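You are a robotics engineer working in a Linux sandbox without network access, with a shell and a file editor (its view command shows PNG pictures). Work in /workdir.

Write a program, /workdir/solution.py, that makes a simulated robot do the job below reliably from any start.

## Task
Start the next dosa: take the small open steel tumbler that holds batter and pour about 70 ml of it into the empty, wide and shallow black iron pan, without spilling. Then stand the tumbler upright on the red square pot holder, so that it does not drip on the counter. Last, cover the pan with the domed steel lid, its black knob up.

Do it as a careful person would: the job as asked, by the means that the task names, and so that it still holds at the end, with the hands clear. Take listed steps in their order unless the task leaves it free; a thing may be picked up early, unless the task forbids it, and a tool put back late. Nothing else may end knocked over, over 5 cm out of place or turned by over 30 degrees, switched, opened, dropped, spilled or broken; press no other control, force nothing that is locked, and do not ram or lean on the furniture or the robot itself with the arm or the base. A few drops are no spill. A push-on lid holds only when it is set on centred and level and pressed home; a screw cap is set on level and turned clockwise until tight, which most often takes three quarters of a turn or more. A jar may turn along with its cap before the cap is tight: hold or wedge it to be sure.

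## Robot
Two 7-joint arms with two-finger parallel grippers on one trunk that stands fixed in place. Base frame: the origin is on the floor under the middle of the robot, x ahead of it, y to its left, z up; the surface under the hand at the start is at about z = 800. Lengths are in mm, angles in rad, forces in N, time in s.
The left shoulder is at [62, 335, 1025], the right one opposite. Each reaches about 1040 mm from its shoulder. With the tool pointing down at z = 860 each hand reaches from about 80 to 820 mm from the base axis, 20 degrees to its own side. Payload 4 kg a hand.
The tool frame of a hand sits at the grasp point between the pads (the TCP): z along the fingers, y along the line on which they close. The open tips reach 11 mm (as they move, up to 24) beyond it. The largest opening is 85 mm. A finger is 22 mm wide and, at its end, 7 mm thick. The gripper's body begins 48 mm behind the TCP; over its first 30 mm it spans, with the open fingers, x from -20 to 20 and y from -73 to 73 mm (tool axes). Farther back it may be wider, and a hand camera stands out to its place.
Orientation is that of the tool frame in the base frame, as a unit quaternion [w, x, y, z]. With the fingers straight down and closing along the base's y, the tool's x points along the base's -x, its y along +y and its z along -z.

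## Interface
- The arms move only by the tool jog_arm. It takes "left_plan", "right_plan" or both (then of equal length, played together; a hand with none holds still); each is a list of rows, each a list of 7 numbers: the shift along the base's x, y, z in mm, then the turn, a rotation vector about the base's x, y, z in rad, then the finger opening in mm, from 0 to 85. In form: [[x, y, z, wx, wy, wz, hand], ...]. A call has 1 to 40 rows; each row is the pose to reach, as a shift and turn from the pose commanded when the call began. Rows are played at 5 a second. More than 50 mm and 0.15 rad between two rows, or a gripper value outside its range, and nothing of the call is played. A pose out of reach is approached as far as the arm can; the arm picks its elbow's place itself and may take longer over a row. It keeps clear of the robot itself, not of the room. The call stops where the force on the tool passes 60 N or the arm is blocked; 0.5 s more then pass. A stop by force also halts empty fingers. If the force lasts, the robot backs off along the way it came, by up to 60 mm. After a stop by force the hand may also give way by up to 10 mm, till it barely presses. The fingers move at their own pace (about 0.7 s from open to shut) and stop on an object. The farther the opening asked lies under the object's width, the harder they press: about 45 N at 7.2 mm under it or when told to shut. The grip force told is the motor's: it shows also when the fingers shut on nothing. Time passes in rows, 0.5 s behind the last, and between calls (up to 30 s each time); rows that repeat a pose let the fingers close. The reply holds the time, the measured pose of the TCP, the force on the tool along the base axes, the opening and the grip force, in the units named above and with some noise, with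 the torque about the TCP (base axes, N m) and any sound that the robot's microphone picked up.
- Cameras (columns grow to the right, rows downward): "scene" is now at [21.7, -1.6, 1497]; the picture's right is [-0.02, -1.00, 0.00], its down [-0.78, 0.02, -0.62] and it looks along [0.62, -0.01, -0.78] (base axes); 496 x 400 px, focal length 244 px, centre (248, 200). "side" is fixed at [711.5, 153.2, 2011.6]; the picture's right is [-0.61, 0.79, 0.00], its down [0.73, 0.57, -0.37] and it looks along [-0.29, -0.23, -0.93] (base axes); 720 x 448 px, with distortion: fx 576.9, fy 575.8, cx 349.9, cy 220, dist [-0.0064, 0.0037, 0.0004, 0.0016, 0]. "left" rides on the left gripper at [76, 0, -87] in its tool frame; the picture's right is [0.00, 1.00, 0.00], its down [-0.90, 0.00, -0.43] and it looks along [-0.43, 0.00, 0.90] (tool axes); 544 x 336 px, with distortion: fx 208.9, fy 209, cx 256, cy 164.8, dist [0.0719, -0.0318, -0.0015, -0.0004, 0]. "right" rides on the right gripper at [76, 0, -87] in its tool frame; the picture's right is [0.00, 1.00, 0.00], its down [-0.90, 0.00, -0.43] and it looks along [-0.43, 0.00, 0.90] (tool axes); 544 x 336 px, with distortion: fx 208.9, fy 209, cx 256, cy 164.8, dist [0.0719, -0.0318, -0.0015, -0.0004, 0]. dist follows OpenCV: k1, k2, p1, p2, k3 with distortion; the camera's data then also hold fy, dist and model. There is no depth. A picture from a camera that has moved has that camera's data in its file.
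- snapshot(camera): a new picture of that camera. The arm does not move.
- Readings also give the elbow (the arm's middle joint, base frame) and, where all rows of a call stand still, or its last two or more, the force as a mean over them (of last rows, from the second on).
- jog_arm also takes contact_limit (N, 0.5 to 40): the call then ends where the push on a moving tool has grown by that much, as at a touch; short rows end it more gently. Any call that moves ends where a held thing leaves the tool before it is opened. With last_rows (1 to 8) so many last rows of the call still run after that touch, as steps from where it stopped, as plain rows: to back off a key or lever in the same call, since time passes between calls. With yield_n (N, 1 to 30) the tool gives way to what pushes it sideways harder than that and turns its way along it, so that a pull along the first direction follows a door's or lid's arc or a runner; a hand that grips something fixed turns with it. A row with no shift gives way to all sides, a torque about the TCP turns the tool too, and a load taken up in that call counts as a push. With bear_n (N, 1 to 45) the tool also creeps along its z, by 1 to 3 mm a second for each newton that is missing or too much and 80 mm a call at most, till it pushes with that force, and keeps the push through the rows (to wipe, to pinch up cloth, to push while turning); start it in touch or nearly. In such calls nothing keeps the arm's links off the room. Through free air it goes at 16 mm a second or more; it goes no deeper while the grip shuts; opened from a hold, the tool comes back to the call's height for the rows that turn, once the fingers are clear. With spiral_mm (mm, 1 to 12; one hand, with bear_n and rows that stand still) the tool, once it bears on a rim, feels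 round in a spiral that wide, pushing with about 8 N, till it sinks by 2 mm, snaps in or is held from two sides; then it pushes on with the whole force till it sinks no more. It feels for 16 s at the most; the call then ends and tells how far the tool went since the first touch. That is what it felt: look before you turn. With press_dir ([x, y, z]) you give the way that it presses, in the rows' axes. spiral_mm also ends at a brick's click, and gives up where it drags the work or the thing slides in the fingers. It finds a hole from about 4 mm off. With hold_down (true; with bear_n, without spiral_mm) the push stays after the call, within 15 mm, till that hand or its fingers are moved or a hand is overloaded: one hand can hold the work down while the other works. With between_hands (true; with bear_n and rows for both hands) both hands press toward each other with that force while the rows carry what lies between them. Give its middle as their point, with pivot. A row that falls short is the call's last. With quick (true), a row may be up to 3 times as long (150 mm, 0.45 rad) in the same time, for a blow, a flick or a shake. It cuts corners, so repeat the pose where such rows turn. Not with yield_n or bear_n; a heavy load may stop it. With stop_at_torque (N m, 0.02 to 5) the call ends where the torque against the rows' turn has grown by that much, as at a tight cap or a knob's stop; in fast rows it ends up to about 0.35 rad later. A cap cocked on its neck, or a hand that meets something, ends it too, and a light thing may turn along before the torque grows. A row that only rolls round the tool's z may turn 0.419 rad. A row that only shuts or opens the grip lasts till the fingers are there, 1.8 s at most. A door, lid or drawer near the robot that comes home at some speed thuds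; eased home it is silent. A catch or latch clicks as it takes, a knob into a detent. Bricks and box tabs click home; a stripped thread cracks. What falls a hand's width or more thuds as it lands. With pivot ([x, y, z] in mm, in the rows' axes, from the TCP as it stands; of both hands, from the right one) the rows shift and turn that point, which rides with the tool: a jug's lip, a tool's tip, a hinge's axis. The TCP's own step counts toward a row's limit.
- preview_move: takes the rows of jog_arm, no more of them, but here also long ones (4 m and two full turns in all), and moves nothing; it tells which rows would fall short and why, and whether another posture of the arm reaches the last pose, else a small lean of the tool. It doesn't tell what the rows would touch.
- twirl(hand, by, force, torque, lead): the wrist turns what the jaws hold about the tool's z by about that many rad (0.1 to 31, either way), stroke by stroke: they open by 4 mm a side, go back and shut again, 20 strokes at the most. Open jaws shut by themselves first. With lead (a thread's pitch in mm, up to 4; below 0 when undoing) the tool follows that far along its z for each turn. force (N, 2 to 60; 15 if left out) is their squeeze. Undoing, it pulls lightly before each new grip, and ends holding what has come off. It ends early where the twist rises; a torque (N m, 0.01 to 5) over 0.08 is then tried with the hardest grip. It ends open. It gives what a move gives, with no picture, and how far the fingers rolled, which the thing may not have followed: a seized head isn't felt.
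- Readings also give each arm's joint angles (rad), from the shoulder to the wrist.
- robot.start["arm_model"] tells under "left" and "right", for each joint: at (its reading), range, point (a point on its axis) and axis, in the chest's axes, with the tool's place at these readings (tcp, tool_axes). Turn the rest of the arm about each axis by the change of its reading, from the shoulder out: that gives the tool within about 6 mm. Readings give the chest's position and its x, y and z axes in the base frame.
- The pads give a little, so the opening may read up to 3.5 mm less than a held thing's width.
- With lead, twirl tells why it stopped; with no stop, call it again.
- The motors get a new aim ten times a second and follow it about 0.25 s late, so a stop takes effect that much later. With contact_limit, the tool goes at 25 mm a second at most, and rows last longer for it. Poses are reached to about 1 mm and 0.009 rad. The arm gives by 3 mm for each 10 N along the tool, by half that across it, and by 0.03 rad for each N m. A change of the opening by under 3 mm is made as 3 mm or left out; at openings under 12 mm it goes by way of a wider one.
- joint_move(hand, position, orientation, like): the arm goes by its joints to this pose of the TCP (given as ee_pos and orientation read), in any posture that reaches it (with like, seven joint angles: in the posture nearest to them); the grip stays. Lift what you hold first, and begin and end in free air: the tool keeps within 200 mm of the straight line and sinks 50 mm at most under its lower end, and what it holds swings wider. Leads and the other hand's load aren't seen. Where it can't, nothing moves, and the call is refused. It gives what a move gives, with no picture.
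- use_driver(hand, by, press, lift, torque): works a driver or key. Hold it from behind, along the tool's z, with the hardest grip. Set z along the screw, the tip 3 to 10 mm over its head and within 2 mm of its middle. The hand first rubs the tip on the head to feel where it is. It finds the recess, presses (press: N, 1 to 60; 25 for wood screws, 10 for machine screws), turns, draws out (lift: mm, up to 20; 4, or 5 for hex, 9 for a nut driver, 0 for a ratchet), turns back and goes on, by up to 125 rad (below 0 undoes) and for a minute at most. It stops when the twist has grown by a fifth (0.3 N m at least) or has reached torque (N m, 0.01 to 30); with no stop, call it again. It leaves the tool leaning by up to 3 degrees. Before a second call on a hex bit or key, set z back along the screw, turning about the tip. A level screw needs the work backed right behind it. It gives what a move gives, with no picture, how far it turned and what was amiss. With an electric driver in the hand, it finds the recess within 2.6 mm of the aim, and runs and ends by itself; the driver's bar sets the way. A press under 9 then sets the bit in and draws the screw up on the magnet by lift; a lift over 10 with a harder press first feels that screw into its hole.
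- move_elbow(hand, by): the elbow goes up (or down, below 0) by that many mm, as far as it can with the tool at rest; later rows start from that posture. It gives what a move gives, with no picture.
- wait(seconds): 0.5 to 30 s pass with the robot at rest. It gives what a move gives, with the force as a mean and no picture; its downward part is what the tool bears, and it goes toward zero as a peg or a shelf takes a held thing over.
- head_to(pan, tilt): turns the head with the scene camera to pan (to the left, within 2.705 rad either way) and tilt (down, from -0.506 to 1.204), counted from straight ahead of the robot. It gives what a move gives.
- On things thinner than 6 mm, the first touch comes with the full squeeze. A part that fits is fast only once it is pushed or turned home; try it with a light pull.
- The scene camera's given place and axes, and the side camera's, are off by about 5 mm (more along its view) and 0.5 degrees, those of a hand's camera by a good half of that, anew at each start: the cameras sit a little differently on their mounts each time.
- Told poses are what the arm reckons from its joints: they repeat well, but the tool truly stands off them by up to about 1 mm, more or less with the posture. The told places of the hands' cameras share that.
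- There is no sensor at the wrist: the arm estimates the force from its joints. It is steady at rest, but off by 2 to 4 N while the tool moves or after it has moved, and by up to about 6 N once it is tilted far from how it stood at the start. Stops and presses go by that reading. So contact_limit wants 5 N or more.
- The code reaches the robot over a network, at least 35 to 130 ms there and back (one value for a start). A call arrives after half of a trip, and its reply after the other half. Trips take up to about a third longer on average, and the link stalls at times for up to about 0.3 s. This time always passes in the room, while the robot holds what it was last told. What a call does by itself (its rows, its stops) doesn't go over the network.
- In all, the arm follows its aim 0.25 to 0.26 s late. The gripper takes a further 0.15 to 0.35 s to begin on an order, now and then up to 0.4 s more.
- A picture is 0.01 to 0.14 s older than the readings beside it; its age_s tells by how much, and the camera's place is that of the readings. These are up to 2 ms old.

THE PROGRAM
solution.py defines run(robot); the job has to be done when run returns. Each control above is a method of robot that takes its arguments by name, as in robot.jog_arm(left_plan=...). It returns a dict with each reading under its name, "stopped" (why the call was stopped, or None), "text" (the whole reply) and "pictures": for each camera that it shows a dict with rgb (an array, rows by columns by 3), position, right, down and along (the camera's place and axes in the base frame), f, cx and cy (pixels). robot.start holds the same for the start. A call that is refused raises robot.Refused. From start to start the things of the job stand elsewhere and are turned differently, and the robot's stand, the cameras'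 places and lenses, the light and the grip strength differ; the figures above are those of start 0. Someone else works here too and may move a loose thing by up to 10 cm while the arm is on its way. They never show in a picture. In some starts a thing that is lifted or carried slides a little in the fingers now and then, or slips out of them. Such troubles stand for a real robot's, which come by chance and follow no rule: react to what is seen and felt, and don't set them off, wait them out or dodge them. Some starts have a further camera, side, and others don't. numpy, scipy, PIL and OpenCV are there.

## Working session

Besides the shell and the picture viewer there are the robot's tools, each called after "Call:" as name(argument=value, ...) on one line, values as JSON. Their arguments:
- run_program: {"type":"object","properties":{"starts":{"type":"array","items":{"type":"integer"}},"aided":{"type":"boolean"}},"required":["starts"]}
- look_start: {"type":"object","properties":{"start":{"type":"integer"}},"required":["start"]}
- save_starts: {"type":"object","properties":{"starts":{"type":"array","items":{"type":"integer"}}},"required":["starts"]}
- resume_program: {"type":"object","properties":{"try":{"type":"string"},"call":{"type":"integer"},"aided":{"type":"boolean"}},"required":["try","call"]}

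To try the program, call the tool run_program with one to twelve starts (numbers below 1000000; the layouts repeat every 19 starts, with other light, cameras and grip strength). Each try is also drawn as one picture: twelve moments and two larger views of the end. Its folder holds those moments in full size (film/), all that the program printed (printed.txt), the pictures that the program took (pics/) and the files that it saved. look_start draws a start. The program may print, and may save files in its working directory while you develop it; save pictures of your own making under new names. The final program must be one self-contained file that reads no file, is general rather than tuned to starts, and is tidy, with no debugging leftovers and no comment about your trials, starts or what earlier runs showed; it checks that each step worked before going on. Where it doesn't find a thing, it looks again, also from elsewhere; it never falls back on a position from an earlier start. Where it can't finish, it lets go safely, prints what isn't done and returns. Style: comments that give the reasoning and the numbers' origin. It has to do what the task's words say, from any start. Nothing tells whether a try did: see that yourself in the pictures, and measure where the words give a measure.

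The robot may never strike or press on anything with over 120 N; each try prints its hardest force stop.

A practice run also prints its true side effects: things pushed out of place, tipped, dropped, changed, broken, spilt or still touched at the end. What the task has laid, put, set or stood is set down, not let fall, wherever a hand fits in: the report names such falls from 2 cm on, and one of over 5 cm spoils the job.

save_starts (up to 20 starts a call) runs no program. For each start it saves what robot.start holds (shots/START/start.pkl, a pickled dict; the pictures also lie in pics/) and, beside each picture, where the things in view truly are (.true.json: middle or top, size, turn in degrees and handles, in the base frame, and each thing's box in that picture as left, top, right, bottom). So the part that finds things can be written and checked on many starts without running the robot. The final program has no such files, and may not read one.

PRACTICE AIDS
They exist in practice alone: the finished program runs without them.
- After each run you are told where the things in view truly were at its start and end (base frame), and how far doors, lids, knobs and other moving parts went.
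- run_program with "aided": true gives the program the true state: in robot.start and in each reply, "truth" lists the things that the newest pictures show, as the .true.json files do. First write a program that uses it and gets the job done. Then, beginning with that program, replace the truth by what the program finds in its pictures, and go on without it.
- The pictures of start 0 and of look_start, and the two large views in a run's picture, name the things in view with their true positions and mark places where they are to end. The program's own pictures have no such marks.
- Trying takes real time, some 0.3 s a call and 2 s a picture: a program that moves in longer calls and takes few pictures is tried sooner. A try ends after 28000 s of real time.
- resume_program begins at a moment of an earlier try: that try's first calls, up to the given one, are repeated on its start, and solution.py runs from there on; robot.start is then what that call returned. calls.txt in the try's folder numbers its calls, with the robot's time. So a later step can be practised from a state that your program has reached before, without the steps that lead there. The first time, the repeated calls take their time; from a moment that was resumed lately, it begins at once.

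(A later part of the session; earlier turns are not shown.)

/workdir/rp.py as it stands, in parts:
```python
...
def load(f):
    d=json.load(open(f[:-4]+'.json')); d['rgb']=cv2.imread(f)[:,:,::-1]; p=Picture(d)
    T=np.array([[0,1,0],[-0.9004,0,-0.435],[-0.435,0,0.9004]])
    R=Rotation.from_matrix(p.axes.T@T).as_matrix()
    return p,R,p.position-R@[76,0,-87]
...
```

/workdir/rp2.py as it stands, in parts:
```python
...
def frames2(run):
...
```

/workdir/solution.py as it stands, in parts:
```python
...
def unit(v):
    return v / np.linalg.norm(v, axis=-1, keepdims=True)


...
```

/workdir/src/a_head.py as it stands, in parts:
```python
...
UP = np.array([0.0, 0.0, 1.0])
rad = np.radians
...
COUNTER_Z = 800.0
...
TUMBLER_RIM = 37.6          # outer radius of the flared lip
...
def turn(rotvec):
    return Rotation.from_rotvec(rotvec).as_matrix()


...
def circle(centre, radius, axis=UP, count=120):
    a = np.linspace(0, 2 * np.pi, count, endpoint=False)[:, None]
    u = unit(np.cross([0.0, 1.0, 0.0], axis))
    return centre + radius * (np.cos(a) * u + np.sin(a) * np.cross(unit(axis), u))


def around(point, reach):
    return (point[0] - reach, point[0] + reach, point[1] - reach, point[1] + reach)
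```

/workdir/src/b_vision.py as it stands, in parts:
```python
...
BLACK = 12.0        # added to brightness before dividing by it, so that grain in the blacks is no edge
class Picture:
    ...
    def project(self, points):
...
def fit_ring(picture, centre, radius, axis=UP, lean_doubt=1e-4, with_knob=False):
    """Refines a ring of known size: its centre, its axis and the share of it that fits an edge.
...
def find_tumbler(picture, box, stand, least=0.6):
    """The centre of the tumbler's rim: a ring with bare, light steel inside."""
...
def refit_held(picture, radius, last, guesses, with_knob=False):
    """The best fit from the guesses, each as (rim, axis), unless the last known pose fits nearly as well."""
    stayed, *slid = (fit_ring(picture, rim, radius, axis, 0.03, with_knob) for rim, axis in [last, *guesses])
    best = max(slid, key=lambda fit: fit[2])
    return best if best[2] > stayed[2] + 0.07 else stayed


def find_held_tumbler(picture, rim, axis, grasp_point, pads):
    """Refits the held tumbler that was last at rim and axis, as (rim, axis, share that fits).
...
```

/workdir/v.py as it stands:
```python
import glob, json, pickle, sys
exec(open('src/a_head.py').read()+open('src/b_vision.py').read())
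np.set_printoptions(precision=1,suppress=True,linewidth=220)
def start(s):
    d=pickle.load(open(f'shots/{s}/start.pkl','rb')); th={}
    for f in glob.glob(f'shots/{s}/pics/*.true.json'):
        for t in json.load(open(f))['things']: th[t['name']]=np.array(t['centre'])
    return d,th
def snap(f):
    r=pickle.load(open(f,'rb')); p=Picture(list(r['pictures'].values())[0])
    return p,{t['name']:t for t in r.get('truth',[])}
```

```bash
cd /workdir && cat rp.py && cat t41.py && cat rp2.py && cat drips.py && cat runs/032_start133/printed.txt && sed -n 85,125p runs/032_start133/calls.txt | cut -c1-260
```

```text
# replay the tumbler's fits and level readings from the pictures of an unaided run
from v import *
import warnings; warnings.simplefilter('ignore')
exec(open('src/c_batter.py').read())
def load(f):
    d=json.load(open(f[:-4]+'.json')); d['rgb']=cv2.imread(f)[:,:,::-1]; p=Picture(d)
    T=np.array([[0,1,0],[-0.9004,0,-0.435],[-0.435,0,0.9004]])
    R=Rotation.from_matrix(p.axes.T@T).as_matrix()
    return p,R,p.position-R@[76,0,-87]
def frames(run):
    calls=[l.split() for l in open(run+'/calls.txt')]
    snaps=[i for i,c in enumerate(calls) if c[-1]=='snapshot']
    pics=[f for f in sorted(glob.glob(run+'/pics/*.png')) if '/000_' not in f]
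    assert len(pics)==len(snaps)
    rim=None; prev=None; n=0
    for i,f in zip(snaps,pics):
        if '_left' in f: break
        if '_right' not in f: continue
        p,R,P=load(f)
        if rim is None:
            if P[2]<885:
                n+=1
                if n==2:
                    c=find_tumbler(p,around(P,30),COUNTER_Z); rim,ax=R.T@(c-P),R.T@UP
                    yield f,'grasp',p,c,UP,1
            continue
        c,a,sh=find_held_tumbler(p,P+R@rim,R@ax,P,R[:,1])
        if sh<0.6: continue
        rim=R.T@(c-P)
        if np.linalg.norm(a-R@ax)>rad(1.5): ax=R.T@a
        yield f,'read' if calls[i-1][-1]=='wait' else 'tilt',p,c,R@ax,rim@ax
if __name__=='__main__':
  for run in sys.argv[1:]:
    s=run[5:]; top=0
    for f,kind,p,c,a,h in frames(run):
        if kind=='tilt': top=max(top,np.degrees(np.arccos(a[2]))); continue
        if top>20: s+=' | tilt %.1f'%top
        top=0
        s+=' | %s h%.0f %.0f'%(f.split('/')[-1][:3],h,volume_at(level_on_far_wall(p,c,a)))
        if kind=='read': s+='/%.0f'%volume_at(level_by_outline(p,c,a))
    print(s)
from rp import *
run='runs/032_start133/pics/'
pics=[f for f in sorted(glob.glob(run+'*_right.png'))][1:]
rim=None; prev=None; T=[]
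for f in pics:
    p,R,P=load(f)
    same=prev is not None and np.linalg.norm(P-prev)<3 and P[2]<890; prev=P
    if same:
        c=find_tumbler(p,around(P,30),COUNTER_Z)
        if c is not None: rim,ax=R.T@(c-P),R.T@UP; print(f[-13:],'grasp h%.1f'%(rim@ax)); continue
    if rim is None: continue
    c,a,sh=find_held_tumbler(p,P+R@rim,R@ax,P,R[:,1])
    r2,a2=R.T@(c-P),R.T@a
    print(f[-13:],P.round(),'share %.2f piv %.1f'%(sh,np.degrees(np.arctan2(-a2[2],a2[0]))-25),'h %.1f'%(r2@a2),r2)
    im=cv2.resize(cv2.imread(f),None,fx=1.4,fy=1.4)
    for q in p.project(circle(c,TUMBLER_RIM,a,40)): cv2.circle(im,tuple((1.4*q).astype(int)),1,(0,0,255),-1)
    cv2.putText(im,f[-13:]+' %.2f'%sh,(4,16),0,.5,(0,255,255),1); T.append(im)
    if sh>=0.6:
        rim=r2
        if np.linalg.norm(a-R@ax)>rad(1.5): ax=a2
T=[T[i] for i in (-11,-10,-9,-8)]
cv2.imwrite('viz/f133.png',np.vstack([np.hstack(T[i:i+2]) for i in (0,2)]))
# replay with re-grips: a new grasp is two pictures in a row from the same low pose
from rp import *
def frames2(run):
    calls=[l.split() for l in open(run+'/calls.txt')]
    snaps=[i for i,c in enumerate(calls) if c[-1]=='snapshot']
    pics=[f for f in sorted(glob.glob(run+'/pics/*.png')) if '/000_' not in f]
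    rim=None; prev=None
    for i,f in zip(snaps,pics):
        if '_left' in f: break
        if '_right' not in f: continue
        p,R,P=load(f)
        same=prev is not None and np.linalg.norm(P-prev)<3 and P[2]<890; prev=P
        if same:
            st=COUNTER_Z if P[2]<876 else HOLDER_TOP
            c=find_tumbler(p,around(P,30),st)
            if c is not None:
                rim,ax=R.T@(c-P),R.T@UP; yield f,'grasp',p,c,UP,rim@ax; continue
        if rim is None: continue
        c,a,sh=find_held_tumbler(p,P+R@rim,R@ax,P,R[:,1])
        if sh<0.6: continue
        rim=R.T@(c-P)
        if np.linalg.norm(a-R@ax)>rad(1.5): ax=R.T@a
        yield f,'read' if calls[i-1][-1]=='wait' else 'tilt',p,c,R@ax,rim@ax
if __name__=='__main__':
  for run in sys.argv[1:]:
    s=run[-3:]; top=0
    for f,kind,p,c,a,h in frames2(run):
        if kind=='tilt': top=max(top,np.degrees(np.arccos(a[2]))); continue
        if top>20: s+=' | tilt %.1f'%top
        top=0
        s+=' | %s h%.0f %.0f'%(kind[0],h,volume_at(level_on_far_wall(p,c,a)))
        if kind=='read': s+='/%.0f v%.2f'%(volume_at(level_by_outline(p,c,a)),batter_edge(p,c,a,11)[1].mean())
    print(s)
# what has become brighter between the first and the last parked head view, outside the three things that are meant to change
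from pans import *
T=[]
for run in sys.argv[2:]:
    s=sorted(glob.glob(run+'/pics/*_scene.png')); a=pic(s[1])
    b=[q for q in map(pic,s[-3:]) if np.abs(q.axes-a.axes).max()<0.01][-1]
    A,B=(cv2.GaussianBlur(x.rgb,(0,0),.7) for x in (a,b)); B=B*np.median(A)/np.median(B)
    up=(B.mean(-1)-cv2.dilate(A.mean(-1),np.ones((3,3))))>14
    mask=np.zeros(up.shape,np.uint8); h=find_holder(b,WORKTOP); t=true_pan(run)
    for pts in (np.vstack([circle(t,128),circle(t+70*UP,30)]),np.vstack([circle(h,62),circle(h+100*UP,68)])):
        cv2.fillConvexPoly(mask,cv2.convexHull(a.project(pts).astype(np.int32)),1)
    up&=mask==0; up[300:]=False
    n,lab,st,ce=cv2.connectedComponentsWithStats(up.astype(np.uint8))
    print(run[-3:],[(int(c[0]),int(c[1]),int(x[4])) for c,x in zip(ce[1:],st[1:])])
    im=b.rgb[:,:,::-1].astype(np.uint8).copy()
    for c in ce[1:]: cv2.circle(im,(int(c[0]),int(c[1])),7,(0,255,0),1)
    im=im[60:290,90:410]; cv2.putText(im,run[-3:],(4,16),0,.5,(0,255,255),1); T.append(im)
while len(T)%5: T.append(T[0]*0)
cv2.imwrite(sys.argv[1],np.vstack([np.hstack(T[i:i+5]) for i in range(0,len(T),5)]))
Trying again, since the tumbler had slid in the fingers and needs a new grip.
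Poured about 70 ml.
Trying again, since the tumbler doesn't sit right in the fingers.
Trying again, since the tumbler doesn't sit right in the fingers.
Trying again, since the tumbler doesn't sit right in the fingers.
Trying again, since the tumbler doesn't sit right in the fingers.
Trying again, since the tumbler doesn't sit right in the fingers.
Trying again, since the tumbler doesn't sit right in the fingers.
Trying again, since the tumbler doesn't sit right in the fingers.
Stopped, since the tumbler doesn't sit right in the fingers. Not done: standing the tumbler on the pot holder; covering the pan; the last check.
85 181.0 s jog_arm
86 181.1 s snapshot
87 182.3 s jog_arm
88 186.3 s jog_arm
89 186.4 s snapshot
90 187.7 s jog_arm
91 187.8 s snapshot
92 189.0 s jog_arm
93 189.1 s snapshot
94 190.4 s jog_arm
95 190.5 s snapshot
96 191.8 s jog_arm
97 191.9 s snapshot
98 193.2 s jog_arm
99 193.2 s snapshot
100 194.5 s jog_arm
101 200.3 s jog_arm
102 203.9 s wait
103 204.0 s snapshot
104 205.2 s jog_arm
105 209.1 s jog_arm
106 209.2 s snapshot
107 210.3 s jog_arm
108 210.4 s snapshot
109 211.7 s jog_arm
110 211.8 s snapshot
111 213.1 s jog_arm
112 213.2 s snapshot
113 214.4 s jog_arm
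114 214.5 s snapshot
115 215.8 s jog_arm
116 215.9 s snapshot
117 217.1 s jog_arm
118 217.2 s snapshot
119 218.5 s jog_arm
120 218.6 s snapshot
121 219.9 s jog_arm
122 220.0 s snapshot
123 221.3 s jog_arm
124 223.9 s jog_arm
125 226.5 s jog_arm
```

```bash
cd /workdir && cat src/c_batter.py src/z_dev.py; ls runs/032_start133 runs/032_start133/pics | head -120
```

```text
# ---------------------------------------------------------------------------------- the batter

# The tumbler's inside is a cone, measured by fitting the batter's edge from six sides at three levels.
INNER_FOOT = 25.85
INNER_SLOPE = 0.078
INNER_FLOOR = 2.0
# The point over which the tilted batter stops running, as radius and height. It stands 3.6 mm proud of
# the wall where the lip begins to flare, because batter is thick. Calibrated for tilts of 56 to 76 degrees.
CREST = (29.1, 88.9)


def inner_radius(level):
    return INNER_FOOT + INNER_SLOPE * level


def volume_at(level):
    return np.pi * (inner_radius(level) ** 3 - inner_radius(INNER_FLOOR) ** 3) / (3 * INNER_SLOPE) / 1000


def tilt_that_leaves(volume):
    """The tilt at which the tumbler keeps just this much: all that lies below the crest, slice by slice."""
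    tilts = rad(np.arange(95.0, 10.0, -0.5))
    levels = np.arange(INNER_FLOOR + 0.25, TUMBLER_HEIGHT, 0.5)
    radii = inner_radius(levels)
    chord = np.clip((CREST[0] - (CREST[1] - levels) / np.tan(tilts[:, None])) / radii, -1, 1)
    kept = 0.5 * np.sum(radii ** 2 * (np.arccos(chord) - chord * np.sqrt(1 - chord ** 2)), 1) / 1000
    return np.interp(volume, kept, tilts)


def level_on_far_wall(picture, rim, axis):
    """The batter's level, where it meets the far wall: going up, the last sharp step from dark to light.

    It holds in any light, but is only as good as the axis.
    """
    far = unit(np.cross(axis, np.cross(rim - picture.position, axis)))
    bearings = rad(np.arange(-40, 31, 2.5))[:, None, None]
    levels = np.arange(0, 80, 0.25)[:, None]
    wall = rim + (levels - TUMBLER_HEIGHT) * axis \
        + inner_radius(levels) * (np.cos(bearings) * far + np.sin(bearings) * np.cross(far, axis))
    grey = np.log(picture.sample(picture.project(wall)).mean(-1) + BLACK)
    rise = np.percentile(gaussian_filter1d(grey, 3, axis=1, order=1), 65, axis=0)
    step = rise - gaussian_filter1d(rise, 16)       # less the steel's own slow shading
    steps = levels[(step == maximum_filter(step, 9)) & (step > 0.35 * step.max())]
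    # The batter's shadowed margin makes a step as well, up to 9 mm under the true one.
    return steps[steps < levels[step.argmax()] + 9].max()


def batter_edge(picture, rim, axis, level, shift=(0, 0)):
    """The batter's edge at a level in the upright tumbler, and where the near wall doesn't hide it."""
    edge = circle(rim + (level - TUMBLER_HEIGHT) * axis + [*shift, 0], inner_radius(level))
    throat = rim - 8 * axis         # where the lip begins to flare
    return edge, np.linalg.norm(picture.slide_to(edge, throat[2]) - throat, axis=1) < 31


def level_by_outline(picture, rim, axis):
    """The batter's level, by a fit of its whole edge. It needs no exact axis, but a bright glint can mislead it."""
    def outline(p):
        return batter_edge(picture, rim, axis, level=p[2], shift=p[:2])

    def clarity(level):
        edge, in_view = outline((0, 0, level))
        return sharpness(edge[in_view]).mean()

    def misses(p):
        return np.append(np.sum((picture.project(outline(p)[0]) - edges) * normal, 1)[usable], 0.03 * p[:2])

    sharpness = picture.sharpness(0.7, 0.04)
    p = np.array([0, 0, max(np.arange(4, 80, 0.5), key=clarity)])
    for reach in (3.5, 2.5, 2.5):
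        edge, in_view = outline(p)
        strip, offsets, pixels, normal = picture.across(edge, reach + 2)
        slope = np.abs(gaussian_filter1d(np.log(strip.mean(-1) + BLACK), 2, axis=1, order=1))
        # The outermost clear step is the edge; those inside it are shadows and glints on the batter.
        steps = (slope == maximum_filter(slope, (1, 3)))[:, 8:-8]
        steps &= slope[:, 8:-8] > np.maximum(0.005, 0.3 * slope[:, 8:-8].max(1, keepdims=True))
        edges = pixels + normal * np.where(steps, offsets[8:-8], -reach).max(1, keepdims=True)
        usable = in_view & steps.any(1)
        p = least_squares(misses, p, loss="cauchy", f_scale=0.3).x
    return p[2]


# ---- development harness
import pickle, inspect, sys
np.set_printoptions(precision=1, suppress=True, linewidth=200)
_truth = {}
_notes = []
class _Spy:
    def __init__(s, robot): s._r = robot; s.start = s.last = robot.start; s.Refused = robot.Refused; s.n = 0; s._t(robot.start)
    def _t(s, r):
        for t in r.get("truth", []):
            old = _truth.get(t["name"])
            if t["name"] in ("steel tumbler", "steel pan lid", "iron dosa pan", "pot holder") and old and np.linalg.norm(np.subtract(old["centre"], t["centre"])) > 3:
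                h = {"steel tumbler": "right", "steel pan lid": "left"}.get(t["name"])
                if not h or s.last[h + "_finger_gap"] > 80: print("MOVED #%d" % s.n, t["name"], old["centre"], t["centre"])
            _truth[t["name"]] = t
    def __getattr__(s, name):
        def call(**kw):
            r = getattr(s._r, name)(**kw); s.n += 1; s._t(r)
            who = [f.function for f in inspect.stack()[1:9] if not f.function.startswith("<")]
            if name == "snapshot":
                tag = "-".join([w for w in who if w not in ("look", "look_at", "head_view", "head_views", "hand_views", "search", "search_worktop", "confirm")][:2])
                pickle.dump(dict(r, last={k: v for k, v in s.last.items() if k not in ("pictures", "text")}), open("snap_%03d_%s_%s.pkl" % (s.n, kw["camera"], tag), "wb"))
                for n in ("steel tumbler", "steel pan lid"):
                    for t in r.get("truth", []):
                        h = "right" if "tumb" in n else "left"
                        if t["name"] == n and s.last[h + "_finger_gap"] < 80:
                            w, x, y, z = s.last[h + "_orientation"]
                            print("   #%d true in hand" % s.n, Rotation.from_quat([x, y, z, w]).as_matrix().T @ (np.array(t["centre"]) - s.last[h + "_ee_pos"]), "tilt", t["tilt"])
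            else:
                s.last = r
                h = kw.get("hand") or ("left" if "left_plan" in kw else "right" if "right_plan" in kw else None)
                extra = [l for l in r["text"].split("\n") if "reach" in l or "sound" in l or "heard" in l]
                if h:
                    print("   #%d t%.0f %s %s" % (s.n, r["time_s"], h[0], "/".join(who[1:5])), np.round(r[h + "_ee_pos"]).astype(int), "q", np.array(r[h + "_joint angles"]), "ez %.0f gap %.1f" % (r[h + "_elbow"][2], r[h + "_finger_gap"]), r["stopped"] or "", extra or "")
                if extra or r["stopped"] and "contact_limit" not in kw: print("EVENT #%d" % s.n, (r["stopped"] or "")[:150], str(extra)[:200])
            return r
        return call
def _logged(find, name, z):
    def f(picture, box, *a, **k):
        c = find(picture, box, *a, **k)
        t = _truth.get(name)
        if t:
            t = np.array([*t["centre"][:2], t["foot_top_z"][z > 0] + (2 if z == 0 else -0.5)])
            print("   find", name, None if c is None else c - t)
            if USE_TRUTH: return t
        else: print("   find", name, c)
        return c
    return f
find_tumbler = TUMBLER.find = _logged(find_tumbler, "steel tumbler", 1)
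find_lid = LID.find = _logged(find_lid, "steel pan lid", 0)
ASKEW_LID.find = _logged(find_lid_by_knob, "steel pan lid", 0)
find_pan = _logged(find_pan, "iron dosa pan", 1)
find_holder = _logged(find_holder, "pot holder", 1)
_check = Hand.check_load
def check_load(self):
    try: return _check(self)
    finally:
        if self.load: print("   held", self.rim, np.degrees([np.arctan2(-self.axis[2], self.axis[0]) - self.load.pitch, self.axis[1]]), "share %.2f" % _share[0], "rim z %.1f" % self.load_rim()[2])
Hand.check_load = check_load
_share = [0]; _held = refit_held
def refit_held(*a, **k):
    r = _held(*a, **k); _share[0] = r[2]; return r
for _n in ("level_on_far_wall", "level_by_outline"):
    def _w(f, n):
        def g(*a):
            r = f(*a); print("   %s %.1f ml" % (n, volume_at(r))); return r
        return g
    globals()[_n] = _w(globals()[_n], _n)
_pour = Spout.pour
def _p(s, b, t): print("   pour", np.degrees([b, t])); return _pour(s, b, t)
Spout.pour = _p
_lower = Hand.lower
def _l(s, d):
    z = s.position[2]; r = _lower(s, d); print("   lower %.1f went %.1f" % (d, z - s.position[2]), r); return r
Hand.lower = _l
_fit = fit_ring
def fit_ring(picture, centre, radius, *a, **k):
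    r = _fit(picture, centre, radius, *a, **k)
    if sys._getframe(1).f_code.co_name == "lid_sits": print("   lid lean %.1f share %.2f" % (np.degrees(np.arccos(r[1][2])), r[2]), "true", [(np.subtract(_truth[n]["centre"], _truth["iron dosa pan"]["centre"]), _truth[n]["tilt"]) for n in _truth if n == "steel pan lid"])
    return r
_run = run
def run(robot):
    import sys
    out = sys.stdout
    sys.stdout = open("log.txt", "w", buffering=1)
    try: _run(_Spy(robot))
    finally: sys.stdout = out
    print("".join(l for l in open("log.txt") if l[:5] in ("MOVED", "EVENT", "Tryin", "Stopp", "Done:", "Poure", "Gripp", "The l", "The r"))[-500:])
runs/032_start133:
calls.txt
film
film.png
pics
printed.txt
solution.py

runs/032_start133/pics:
000_left.json
000_left.png
000_right.json
000_right.png
000_scene.json
000_scene.png
000_side.json
000_side.png
006_scene.json
006_scene.png
007_scene.json
007_scene.png
012_right.json
012_right.png
014_right.json
014_right.png
017_right.json
017_right.png
019_right.json
019_right.png
022_right.json
022_right.png
024_right.json
024_right.png
027_right.json
027_right.png
029_right.json
029_right.png
034_right.json
034_right.png
041_right.json
041_right.png
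045_right.json
045_right.png
057_scene.json
057_scene.png
058_scene.json
058_scene.png
063_right.json
063_right.png
065_right.json
065_right.png
067_right.json
067_right.png
070_right.json
070_right.png
072_right.json
072_right.png
074_right.json
074_right.png
077_right.json
077_right.png
082_right.json
082_right.png
086_right.json
086_right.png
090_right.json
090_right.png
092_right.json
092_right.png
094_right.json
094_right.png
096_right.json
096_right.png
098_right.json
098_right.png
100_right.json
100_right.png
105_right.json
105_right.png
109_right.json
109_right.png
112_right.json
112_right.png
114_right.json
114_right.png
116_right.json
116_right.png
118_right.json
118_right.png
121_right.json
121_right.png
123_right.json
123_right.png
128_right.json
128_right.png
131_right.json
131_right.png
133_right.json
133_right.png
135_right.json
135_right.png
137_right.json
137_right.png
139_right.json
139_right.png
142_right.json
142_right.png
144_right.json
144_right.png
146_right.json
146_right.png
148_right.json
148_right.png
```

```bash
cd /workdir && cat v.py; cat > t42.py <<'E'
from rp import *
run='runs/032_start133/pics/'
pics=[f for f in sorted(glob.glob(run+'*_right.png'))][1:]
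rim=None; prev=None; T=[]
for f in pics:
    n=int(f[-13:-10])
    p,R,P=load(f)
    same=prev is not None and np.linalg.norm(P-prev)<3 and P[2]<890; prev=P
    if same:
        c=find_tumbler(p,around(P,30),COUNTER_Z)
        if c is not None: rim,ax=R.T@(c-P),R.T@UP; print(f[-13:],'grasp h%.1f'%(rim@ax)); continue
    if rim is None: continue
    if n in (27,77,131): print(n,'skip',P.round()); continue
    c,a,sh=find_held_tumbler(p,P+R@rim,R@ax,P,R[:,1])
    r2,a2=R.T@(c-P),R.T@a
    print(f[-13:],P.round(),'share %.2f piv %.1f'%(sh,np.degrees(np.arctan2(-a2[2],a2[0]))-25),'h %.1f'%(r2@a2),r2)
    if sh>=0.6:
        rim=r2
        if np.linalg.norm(a-R@ax)>rad(1.5): ax=a2
E
python3 t42.py
```

```text
import glob, json, pickle, sys
exec(open('src/a_head.py').read()+open('src/b_vision.py').read())
np.set_printoptions(precision=1,suppress=True,linewidth=220)
def start(s):
    d=pickle.load(open(f'shots/{s}/start.pkl','rb')); th={}
    for f in glob.glob(f'shots/{s}/pics/*.true.json'):
        for t in json.load(open(f))['things']: th[t['name']]=np.array(t['centre'])
    return d,th
def snap(f):
    r=pickle.load(open(f,'rb')); p=Picture(list(r['pictures'].values())[0])
    return p,{t['name']:t for t in r.get('truth',[])}
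022_right.png grasp h23.5
024_right.png [ 436.   -4. 1077.] share 0.92 piv -11.0 h 16.9 [16.9 -0.6 -2.2]
27 skip [ 508. -204. 1114.]
029_right.png [ 494. -181. 1113.] share 0.88 piv -11.9 h 20.8 [20.8 -0.7 -2.5]
034_right.png [ 777. -122. 1058.] share 1.00 piv -11.7 h 23.1 [23.1 -0.6 -2.5]
041_right.png [438.  -3. 917.] share 0.94 piv -12.3 h 27.5 [27.6 -0.5 -2.4]
045_right.png [437.  -6. 869.] share 0.97 piv -12.0 h 27.3 [27.5 -0.6 -2.3]
063_right.png [ 419. -123. 1001.] share 0.57 piv -36.9 h 55.8 [53.7 -0.9 15.8]
065_right.png [425. -68. 930.] share 0.55 piv -32.1 h 63.5 [62.4 -1.2 12.2]
067_right.png [427. -66. 899.] share 0.49 piv -16.3 h 57.2 [57.6 -0.9 -2.1]
070_right.png [436.  -6. 871.] share 0.97 piv -0.5 h 24.4 [23.3  0.2 -7.9]
072_right.png grasp h23.2
074_right.png [ 435.   -7. 1077.] share 0.86 piv -3.1 h 27.9 [27.5 -0.6 -6.3]
77 skip [ 498. -182. 1103.]
082_right.png [ 767. -124. 1047.] share 1.00 piv -4.6 h 31.1 [31.  -0.6 -5.8]
086_right.png [ 764. -133. 1042.] share 0.89 piv -1.3 h 33.8 [34.   0.1 -6.7]
090_right.png [ 762. -128. 1037.] share 0.83 piv -1.3 h 33.8 [34.   0.2 -6.7]
092_right.png [ 762. -126. 1039.] share 0.86 piv -1.2 h 33.6 [33.9  0.2 -6.6]
094_right.png [ 764. -127. 1039.] share 0.90 piv -1.1 h 33.6 [33.8  0.2 -6.5]
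096_right.png [ 763. -126. 1038.] share 0.87 piv -1.1 h 33.5 [33.7  0.2 -6.5]
098_right.png [ 763. -126. 1039.] share 0.87 piv -1.1 h 33.5 [33.8  0.2 -6.5]
100_right.png [ 763. -126. 1039.] share 0.92 piv -1.2 h 33.6 [33.8  0.2 -6.6]
105_right.png [ 764. -122. 1042.] share 0.78 piv -1.7 h 33.9 [34.1  0.1 -6.7]
109_right.png [ 762. -130. 1033.] share 0.91 piv -1.0 h 33.4 [33.7  0.3 -6.4]
112_right.png [ 763. -125. 1040.] share 0.80 piv -1.1 h 33.5 [33.8  0.3 -6.4]
114_right.png [ 763. -124. 1041.] share 0.82 piv -1.0 h 33.3 [33.7  0.3 -6.3]
116_right.png [ 762. -124. 1042.] share 0.88 piv -1.0 h 33.3 [33.7  0.3 -6.3]
118_right.png [ 763. -124. 1041.] share 0.82 piv -1.0 h 33.3 [33.7  0.3 -6.3]
121_right.png [ 763. -124. 1043.] share 0.84 piv -1.0 h 33.3 [33.7  0.3 -6.3]
123_right.png [ 763. -124. 1041.] share 0.88 piv -0.9 h 33.3 [33.6  0.2 -6.3]
128_right.png [ 764. -123. 1042.] share 0.80 piv -1.6 h 33.9 [34.1  0.1 -6.6]
131 skip [ 487. -186. 1097.]
133_right.png [ 487. -186. 1097.] share 0.89 piv -3.8 h 39.7 [40.3 -0.5 -6. ]
135_right.png [ 487. -186. 1097.] share 0.89 piv -3.8 h 39.7 [40.3 -0.5 -5.9]
137_right.png [ 487. -186. 1097.] share 0.90 piv -3.8 h 39.7 [40.3 -0.5 -5.9]
139_right.png [ 487. -186. 1097.] share 0.89 piv -3.8 h 39.7 [40.3 -0.5 -5.9]
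142_right.png [ 487. -186. 1097.] share 0.90 piv -3.8 h 39.7 [40.3 -0.5 -5.9]
144_right.png [ 487. -186. 1097.] share 0.90 piv -3.8 h 39.7 [40.3 -0.5 -5.9]
146_right.png [ 487. -186. 1098.] share 0.90 piv -3.8 h 39.7 [40.3 -0.5 -5.9]
148_right.png [ 487. -186. 1097.] share 0.89 piv -3.8 h 39.7 [40.3 -0.5 -5.9]
```

```bash
cd /workdir && diff runs/032_start133/solution.py solution.py && echo same; cat > t43.py <<'E'
from rp import *
run='runs/032_start133/pics/'
rng=np.random.default_rng(0)
for n in (133,135,148):
  p,R,P=load(run+'%03d_right.png'%n)
  for k in range(12):
    piv=rad(25+rng.uniform(-6,1)); roll=rng.normal()*0.015
    ax=unit(np.array([np.cos(piv),roll,-np.sin(piv)]))
    rim=np.array([34.1,0.1,-6.6])+rng.normal(size=3)*.3
    c,a,sh=find_held_tumbler(p,P+R@rim,R@ax,P,R[:,1])
    r2,a2=R.T@(c-P),R.T@a
    print(n,'prior piv %.1f roll %.1f'%(np.degrees(piv)-25,np.degrees(roll)),rim,'-> share %.2f piv %.1f'%(sh,np.degrees(np.arctan2(-a2[2],a2[0]))-25),'h %.1f'%(r2@a2),r2)
E
python3 t43.py; cat runs/032_start133/pics/133_right.json
```

```text
same
133 prior piv -1.5 roll -0.1 [34.3  0.1 -6.8] -> share 0.89 piv -3.8 h 39.7 [40.3 -0.5 -6. ]
133 prior piv 0.4 roll 1.1 [34.4 -0.1 -7. ] -> share 0.89 piv -3.8 h 39.7 [40.3 -0.5 -6. ]
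133 prior piv -0.3 roll 0.0 [33.4  0.  -7. ] -> share 0.89 piv -3.8 h 39.7 [40.3 -0.5 -6. ]
133 prior piv -4.8 roll -0.5 [34.   0.2 -6.3] -> share 0.46 piv 0.5 h 33.3 [33.8 -0.4 -6.4]
133 prior piv -5.8 roll 1.2 [33.9  0.2 -6.3] -> share 0.54 piv -29.9 h 68.4 [68.2 -6.5  7.1]
133 prior piv -3.3 roll -0.6 [33.8 -0.  -6.5] -> share 0.89 piv -3.8 h 39.7 [40.3 -0.5 -6. ]
133 prior piv -1.2 roll -0.2 [34.1  0.3 -6.5] -> share 0.53 piv -18.7 h 67.7 [68.3  0.4  2.1]
133 prior piv -3.8 roll -0.6 [34.1  0.3 -6.2] -> share 0.53 piv -26.9 h 70.1 [70.  -0.2  6.2]
133 prior piv -2.0 roll 1.3 [34.5  0.3 -6.5] -> share 0.54 piv -23.5 h 68.1 [68.3  1.1  6.6]
133 prior piv 0.2 roll 1.3 [34.7  0.6 -6.2] -> share 0.57 piv -23.4 h 68.2 [68.4  1.   6.8]
133 prior piv -0.5 roll -1.0 [34.1  0.3 -7. ] -> share 0.57 piv -20.5 h 70.1 [70.2 -0.1 -1.6]
133 prior piv -4.9 roll 0.4 [34.3 -0.3 -6.8] -> share 0.89 piv -3.8 h 39.7 [40.3 -0.5 -6. ]
135 prior piv -3.2 roll -1.0 [34.6 -0.  -6.5] -> share 0.57 piv -26.9 h 70.1 [69.9 -0.2  6.3]
135 prior piv -1.3 roll 1.4 [34.5  0.3 -7.3] -> share 0.89 piv -3.8 h 39.7 [40.3 -0.5 -5.9]
135 prior piv -1.6 roll 0.6 [34.4 -0.1 -6.1] -> share 0.89 piv -3.8 h 39.7 [40.3 -0.5 -5.9]
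135 prior piv 1.0 roll -0.6 [34.4  0.1 -6. ] -> share 0.51 piv -19.7 h 68.4 [69.  -0.7  4.2]
135 prior piv -2.3 roll -0.5 [34.  -0.2 -7. ] -> share 0.89 piv -3.8 h 39.7 [40.3 -0.5 -5.9]
135 prior piv 0.5 roll 0.5 [34.5 -0.1 -6.1] -> share 0.89 piv -3.8 h 39.7 [40.3 -0.5 -5.9]
135 prior piv -5.9 roll 1.4 [34.  -0.1 -6.5] -> share 0.60 piv -29.9 h 68.2 [67.9  1.5  5.9]
135 prior piv 0.8 roll 0.1 [33.9 -0.3 -7. ] -> share 0.89 piv -3.8 h 39.7 [40.3 -0.5 -5.9]
135 prior piv -0.4 roll 0.9 [34.1 -0.2 -6.3] -> share 0.89 piv -3.8 h 39.7 [40.3 -0.5 -5.9]
135 prior piv 0.5 roll -0.6 [34.3 -0.6 -6.5] -> share 0.89 piv -3.8 h 39.7 [40.3 -0.5 -5.9]
135 prior piv -1.0 roll 0.1 [34.1  0.2 -6.4] -> share 0.89 piv -3.8 h 39.7 [40.3 -0.5 -5.9]
135 prior piv -5.5 roll 1.2 [34.3  0.4 -6.3] -> share 0.56 piv -30.1 h 68.2 [67.4 -2.  13. ]
148 prior piv 0.8 roll 0.7 [34.1 -0.3 -6.6] -> share 0.89 piv -3.8 h 39.7 [40.3 -0.5 -5.9]
148 prior piv -4.4 roll -1.2 [34.2 -0.1 -6.9] -> share 0.55 piv -26.8 h 70.2 [70.  -0.1  5.9]
148 prior piv -2.1 roll 0.2 [34.2  0.5 -6.6] -> share 0.56 piv -22.9 h 70.7 [71.  -0.9  6.6]
148 prior piv 0.7 roll 1.2 [34.4 -0.6 -6.2] -> share 0.89 piv -3.8 h 39.7 [40.3 -0.5 -5.9]
148 prior piv -5.0 roll 0.4 [34.2  0.2 -6.5] -> share 0.57 piv -22.8 h 70.6 [71.  -0.9  6.7]
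148 prior piv -3.1 roll -1.6 [34.1 -0.1 -6.3] -> share 0.57 piv -26.5 h 70.4 [70.3 -0.7  7.5]
148 prior piv -1.4 roll 0.1 [33.8 -0.1 -6.6] -> share 0.89 piv -3.8 h 39.7 [40.3 -0.5 -5.9]
148 prior piv 0.1 roll 0.3 [34.1 -0.3 -7.3] -> share 0.89 piv -3.8 h 39.7 [40.3 -0.5 -5.9]
148 prior piv 0.8 roll -0.3 [33.9  0.  -6.1] -> share 0.89 piv -3.8 h 39.7 [40.3 -0.5 -5.9]
148 prior piv 0.2 roll 0.1 [33.7  0.6 -6.3] -> share 0.55 piv -23.7 h 69.0 [69.   0.2 -1.1]
148 prior piv -4.7 roll 0.0 [34.4  0.2 -6.4] -> share 0.59 piv -23.6 h 71.1 [71.3  0.3  5.6]
148 prior piv 0.5 roll -1.3 [34.4 -0.5 -6.7] -> share 0.89 piv -3.8 h 39.7 [40.3 -0.5 -5.9]
{"position": [465.3, -230.4, 1201.5], "right": [0.8974, -0.4412, -0.0013], "down": [-0.3356, -0.6807, -0.6512], "along": [0.2865, 0.5849, -0.7589], "f": 208.9, "cx": 256.0, "cy": 164.8, "fy": 209.0, "dist": [0.0719, -0.0318, -0.0015, -0.0004, 0], "model": "radial", "age_s": 0.086}
```

```bash
cd /workdir && cat > t44.py <<'E'
from rp import *
run='runs/032_start133/pics/'
p,R,P=load(run+'133_right.png')
im=cv2.resize(cv2.imread(run+'133_right.png'),None,fx=2.5,fy=2.5,interpolation=cv2.INTER_CUBIC)
for rim,piv,col in (([40.3,-.5,-6],-3.8,(0,255,0)),([68.4,1,6.8],-23.4,(0,0,255)),([70.2,-.1,-1.6],-20.5,(255,0,0))):
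    a=rad(25+piv); ax=np.array([np.cos(a),0,-np.sin(a)])
    for q in p.project(circle(P+R@rim,TUMBLER_RIM,R@ax,60)): cv2.circle(im,tuple((2.5*q+.75).astype(int)),1,col,-1)
cv2.imwrite('viz/f133.png',im)
E
python3 t44.py
```

```text
(no output)
```

View /workdir/viz/f133.png

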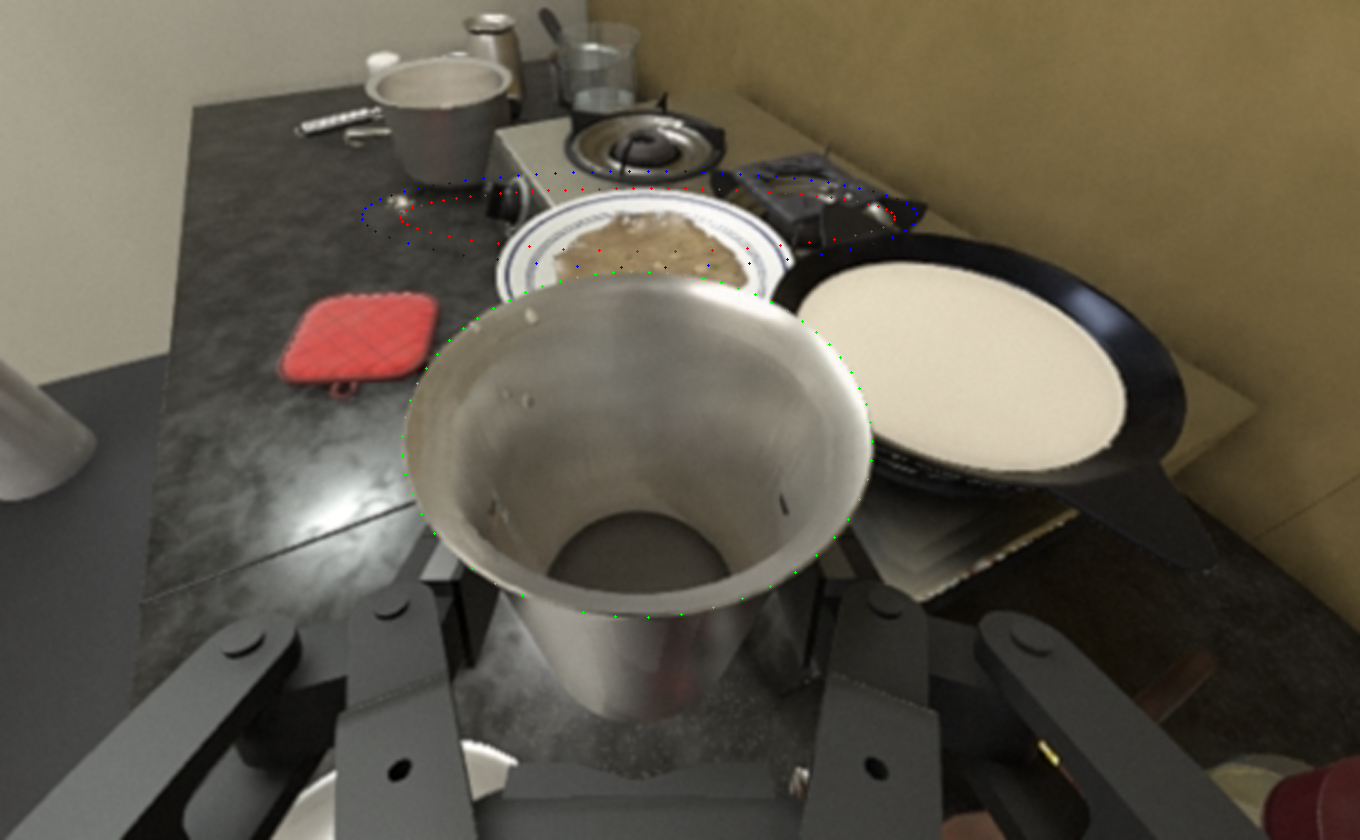

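```bash
cd /workdir && nproc && ls runs | sed 's/_start.*//' | sort | uniq -c && cat > mkheld.py <<'E'
# collect held-tumbler pictures with their chained fit
from rp2 import *
from multiprocessing import Pool
def one(run):
    out=[]
    for f,kind,p,c,a,h in frames2(run):
        if kind=='grasp': continue
        _,R,P=load(f)
        c2,a2,sh=fit_ring(p,c,TUMBLER_RIM,a,0.03)
        out.append((f,R.T@(c2-P),R.T@a2,sh))
    return out
if __name__=='__main__':
    runs=sorted(glob.glob('runs/025_*')+glob.glob('runs/03[012]_*'))
    with Pool(4) as pool: D=sum(pool.map(one,runs),[])
    pickle.dump(D,open('held.pkl','wb')); print(len(D))
    sh=np.array([d[3] for d in D]); print(np.percentile(sh,[0,1,5,25,50])*100)
    h=np.array([d[1]@d[2] for d in D]); print(np.percentile(h,[0,1,5,25,50,95,99,100]))
E
time python3 mkheld.py
```

```text
2
      1 002
      1 003
      1 004
      2 005
      1 007
      6 008
      1 009
      3 010
      1 011
      1 012
      5 013
      1 014
      5 015
      1 016
      6 017
     12 018
      1 019
      1 020
      1 021
      2 022
      1 023
      1 024
     10 025
      1 026
      1 027
      1 028
      1 029
     10 030
      9 031
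     12 032
1028
[50.  76.9 80.  83.3 86.7]
[14.  16.3 18.5 22.6 25.3 39.7 46.7 56.3]
real	2m36.560s
user	4m40.830s
sys	0m19.859s
```

```bash
cd /workdir && cat > t45.py <<'E'
from rp import *
from multiprocessing import Pool
import time
def following(self, blur, cap):
    grey = cv2.GaussianBlur(np.log(self.rgb.mean(-1) + BLACK), (0, 0), blur)
    gy, gx = np.gradient(grey)
    edge = (gx + 1j * gy) ** 2
    edge = edge / (np.abs(edge) + cap ** 2)
    def score(outlines):
        px = self.project(outlines)
        z = px[..., 0] + 1j * px[..., 1]
        t = np.roll(z, -1, -1) - np.roll(z, 1, -1)
        e = map_coordinates(edge, np.moveaxis(px, -1, 0)[::-1], order=1)
        return np.mean(-np.real(e * np.conj(t / (np.abs(t)+1e-9)) ** 2), -1)
    return score
def new(picture, rim, axis, grasp_point, pads, cap=0.015, blur=1.0, step=1.5, top=3):
    up, ahead = np.mgrid[-30:36:step, -12:12:1.5].reshape(2, -1, 1)
    slides = up * axis + ahead * unit(np.cross(pads, axis))
    score = following(picture, blur, cap)
    guesses = []
    for angle in rad(np.arange(-24, 25, 3)):
        swing = turn(pads * angle)
        rims = grasp_point + swing @ (rim - grasp_point) + slides
        scores = score(rims[:, None] + circle(0, TUMBLER_RIM, swing @ axis, 60))
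        guesses.append((scores.max(), rims[scores.argmax()], swing @ axis))
    guesses.sort(key=lambda guess: -guess[0])
    rim, lean, share = refit_held(picture, TUMBLER_RIM, (rim, axis), [guess[1:] for guess in guesses[:top]])
    return rim, unit(lean - pads * (pads @ (lean - axis))), share
METH={'old':find_held_tumbler,'new':new,'new15':lambda *a:new(*a,blur=1.5,cap=0.01)}
def one(k):
    f,r,a,sh=D[k]; p,R,P=load(f); rng=np.random.default_rng(k); out=[]
    for j in range(2):
        sw=turn(np.array([0,1,0])*rad(rng.uniform(-12,12)))
        r0=sw@(r+a*rng.uniform(-12,12))+rng.normal(size=3)*[.5,.4,.5]; a0=unit(sw@a+[0,rng.normal()*.012,0])
        row=[]
        for m in METH.values():
            c,ax,s=m(p,P+R@r0,R@a0,P,R[:,1])
            row.append((np.linalg.norm(R.T@(c-P)-r),s))
        out.append(row)
    return out
D=pickle.load(open('held.pkl','rb'))
# keep only pictures from distinct poses (those of a hold repeat)
keep=[];last=None
for k,d in enumerate(D):
    P=np.array(json.load(open(d[0][:-4]+'.json'))['position'])
    if (last is None or np.linalg.norm(P-last)>15) and d[3]>0.72: keep.append(k)
    last=P
if __name__=='__main__':
    print(len(keep))
    with Pool(2) as pool: Rr=np.array(pool.map(one,keep))
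    pickle.dump((keep,Rr),open('t45.pkl','wb'))
    for i,m in enumerate(METH):
        e,s=Rr[:,:,i,0],Rr[:,:,i,1]
        print(m,'wrong',(e>2).sum(),'of',e.size,'accepted wrong',((e>2)&(s>=.6)).sum(),'max wrong share %.2f'%s[e>2].max() if (e>2).any() else '')
        for k,j in zip(*np.where(e>2)): print('   ',D[keep[k]][0][5:],'%.1f %.2f true %.2f'%(e[k,j],s[k,j],D[keep[k]][3]))
E
time OMP_NUM_THREADS=1 timeout 570 python3 t45.py
```

```text
569
old wrong 7 of 1138 accepted wrong 1 max wrong share 0.61
    025_start102/pics/027_right.png 34.0 0.48 true 0.88
    025_start108/pics/029_right.png 34.9 0.56 true 0.87
    030_start110/pics/029_right.png 3.3 0.56 true 0.83
    030_start110/pics/077_right.png 41.9 0.55 true 0.88
    030_start110/pics/112_right.png 2.9 0.61 true 0.87
    032_start133/pics/077_right.png 4.1 0.55 true 0.87
    032_start133/pics/131_right.png 2.1 0.52 true 0.89
new wrong 1 of 1138 accepted wrong 1 max wrong share 0.62
    032_start136/pics/174_right.png 2.9 0.62 true 0.83
new15 wrong 4 of 1138 accepted wrong 4 max wrong share 0.72
    025_start101/pics/029_right.png 2.7 0.72 true 0.93
    032_start133/pics/131_right.png 2.2 0.62 true 0.89
    032_start133/pics/131_right.png 3.6 0.63 true 0.89
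    032_start136/pics/174_right.png 2.9 0.62 true 0.83
real	6m44.916s
user	12m48.731s
sys	0m22.155s
```

```bash
cd /workdir && cat > t46.py <<'E'
from t45 import *
hard=['025_start102/pics/027','025_start108/pics/029','030_start110/pics/029','030_start110/pics/077','030_start110/pics/112','032_start133/pics/077','032_start133/pics/131','032_start133/pics/135','032_start136/pics/174','025_start101/pics/029']
K=[k for k,d in enumerate(D) if any(h in d[0] for h in hard)]
M={'new':new,'top5':lambda *a:new(*a,top=5),'s1':lambda *a:new(*a,step=1.0),'s1top5':lambda *a:new(*a,step=1.0,top=5),'s.75':lambda *a:new(*a,step=.75)}
def one(kj):
    k,j=kj
    f,r,a,sh=D[k]; p,R,P=load(f); rng=np.random.default_rng(1000*k+j)
    sw=turn(np.array([0,1,0])*rad(rng.uniform(-12,12)))
    r0=sw@(r+a*rng.uniform(-12,12))+rng.normal(size=3)*[.5,.4,.5]; a0=unit(sw@a+[0,rng.normal()*.012,0])
    row=[]
    for m in M.values():
        t=time.time(); c,ax,s=m(p,P+R@r0,R@a0,P,R[:,1])
        row.append((np.linalg.norm(R.T@(c-P)-r),s,time.time()-t))
    return row
if __name__=='__main__':
    J=[(k,j) for k in K for j in range(30)]
    with Pool(2) as pool: Rr=np.array(pool.map(one,J))
    for i,m in enumerate(M):
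        e,s,t=Rr[:,i].T
        print(m,'wrong',(e>2).sum(),'of',e.size,'t %.2f'%t.mean(),[(round(a,1),round(b,2)) for a,b in zip(e[e>2].tolist(),s[e>2].tolist())])
E
time OMP_NUM_THREADS=1 timeout 570 python3 t46.py
```

```text
new wrong 8 of 300 t 0.24 [(6.8, 0.67), (2.7, 0.61), (5.1, 0.66), (8.6, 0.61), (9.4, 0.62), (6.2, 0.55), (7.0, 0.53), (2.3, 0.61)]
top5 wrong 5 of 300 t 0.32 [(2.7, 0.61), (8.6, 0.61), (6.2, 0.55), (9.4, 0.62), (2.0, 0.62)]
s1 wrong 9 of 300 t 0.28 [(2.2, 0.62), (2.3, 0.66), (3.5, 0.62), (2.7, 0.61), (5.1, 0.66), (8.6, 0.61), (6.2, 0.55), (7.0, 0.53), (2.3, 0.62)]
s1top5 wrong 5 of 300 t 0.36 [(2.8, 0.6), (8.6, 0.61), (6.2, 0.55), (7.0, 0.53), (2.3, 0.62)]
s.75 wrong 7 of 300 t 0.34 [(6.8, 0.67), (3.5, 0.62), (5.1, 0.66), (8.6, 0.61), (6.2, 0.55), (7.0, 0.53), (2.3, 0.62)]
real	3m55.159s
user	7m30.320s
sys	0m9.827s
```

```bash
cd /workdir && cat > t47.py <<'E'
from t46 import *
def dbg(kj):
    k,j=kj
    f,r,a,sh=D[k]; p,R,P=load(f); rng=np.random.default_rng(1000*k+j)
    sw=turn(np.array([0,1,0])*rad(rng.uniform(-12,12)))
    r0=sw@(r+a*rng.uniform(-12,12))+rng.normal(size=3)*[.5,.4,.5]; a0=unit(sw@a+[0,rng.normal()*.012,0])
    c,ax,s=new(p,P+R@r0,R@a0,P,R[:,1])
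    r2,a2=R.T@(c-P),R.T@ax
    pv=lambda a:np.degrees([np.arctan2(-a[2],a[0]),a[1]])-[25,0]
    if np.linalg.norm(r2-r)>2: return f'{f[5:]} true {r} {pv(a)} prior {r0} {pv(a0)} got {r2} {pv(a2)} {s:.2f}'
if __name__=='__main__':
    J=[(k,j) for k in K for j in range(30)]
    with Pool(2) as pool:
        for s in pool.map(dbg,J):
            if s: print(s)
E
time OMP_NUM_THREADS=1 timeout 570 python3 t47.py
```

```text
025_start101/pics/029_right.png true [27.3  0.2  0.5] [-11.7  -0.4] prior [34.9 -0.9 -5.3] [-6.2  0.8] got [33.3 -0.8 -2.8] [-6.5  0.8] 0.67
032_start136/pics/174_right.png true [29.6 -0.3 -6.7] [-1.1  1. ] prior [35.7 -1.1 -3.1] [-10.    1.1] got [27.5 -0.8 -5.1] [0.8 1.1] 0.61
032_start136/pics/174_right.png true [29.6 -0.3 -6.7] [-1.1  1. ] prior [ 27.8  -0.7 -11.7] [ 8.8 -1.2] got [ 28.2   0.2 -11.6] [ 4.8 -1.2] 0.66
032_start136/pics/174_right.png true [29.6 -0.3 -6.7] [-1.1  1. ] prior [18.8 -1.1 -3.1] [3.8 1.6] got [21.2 -1.2 -5.2] [6.6 1.6] 0.61
032_start136/pics/174_right.png true [29.6 -0.3 -6.7] [-1.1  1. ] prior [ 30.1  -0.6 -13.7] [9.6 0. ] got [25.5  0.2  1.7] [4. 0.] 0.62
032_start136/pics/174_right.png true [29.6 -0.3 -6.7] [-1.1  1. ] prior [ 25.9  -0.7 -11.7] [9.9 1.6] got [ 27.3  -0.4 -12.4] [7.6 1.6] 0.55
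032_start136/pics/174_right.png true [29.6 -0.3 -6.7] [-1.1  1. ] prior [19.6 -0.9 -1.1] [-5.6  1.2] got [23.  -0.1 -4.5] [-12.6   1.2] 0.53
032_start136/pics/174_right.png true [29.6 -0.3 -6.7] [-1.1  1. ] prior [22.7 -1.2  0.5] [-10.5   2.9] got [27.7 -0.4 -5.6] [-3.4  2.9] 0.61
real	0m37.161s
user	1m12.146s
sys	0m0.658s
```

```bash
cd /workdir && python3 - <<'E'
import pickle, numpy as np
np.set_printoptions(precision=1,suppress=True)
D=pickle.load(open('held.pkl','rb'))
for f,r,a,sh in D:
    if sh<0.78: print(f[5:],r,'%.2f'%sh)
E
```

```text
025_start104/pics/058_right.png [29.9  0.1 -9.2] 0.77
025_start109/pics/043_right.png [21.9  1.6 -6.6] 0.77
030_start110/pics/063_right.png [48.7 -2.4 16.8] 0.56
030_start117/pics/045_right.png [21.1 -1.3 -6.5] 0.77
030_start117/pics/047_right.png [20.9 -1.4 -6.4] 0.78
031_start120/pics/065_right.png [18.3 -1.6  4. ] 0.58
031_start120/pics/153_right.png [20.3 -0.9  4.5] 0.61
031_start121/pics/083_right.png [24.6 -1.4 -6.8] 0.78
031_start126/pics/107_right.png [26.7  1.  -1.1] 0.54
031_start128/pics/064_right.png [32.   0.3 -1.6] 0.50
032_start129/pics/043_right.png [30.   1.9 -8.3] 0.76
032_start129/pics/045_right.png [30.3  1.9 -8.2] 0.78
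032_start129/pics/069_right.png [29.8  2.2 -7.9] 0.78
032_start135/pics/046_right.png [23.2 -0.  -7.1] 0.78
032_start135/pics/048_right.png [23.3 -0.1 -7.2] 0.78
032_start136/pics/191_right.png [53.2  0.1  2.4] 0.64
032_start137/pics/065_right.png [22.1 -3.  -6.3] 0.74
```

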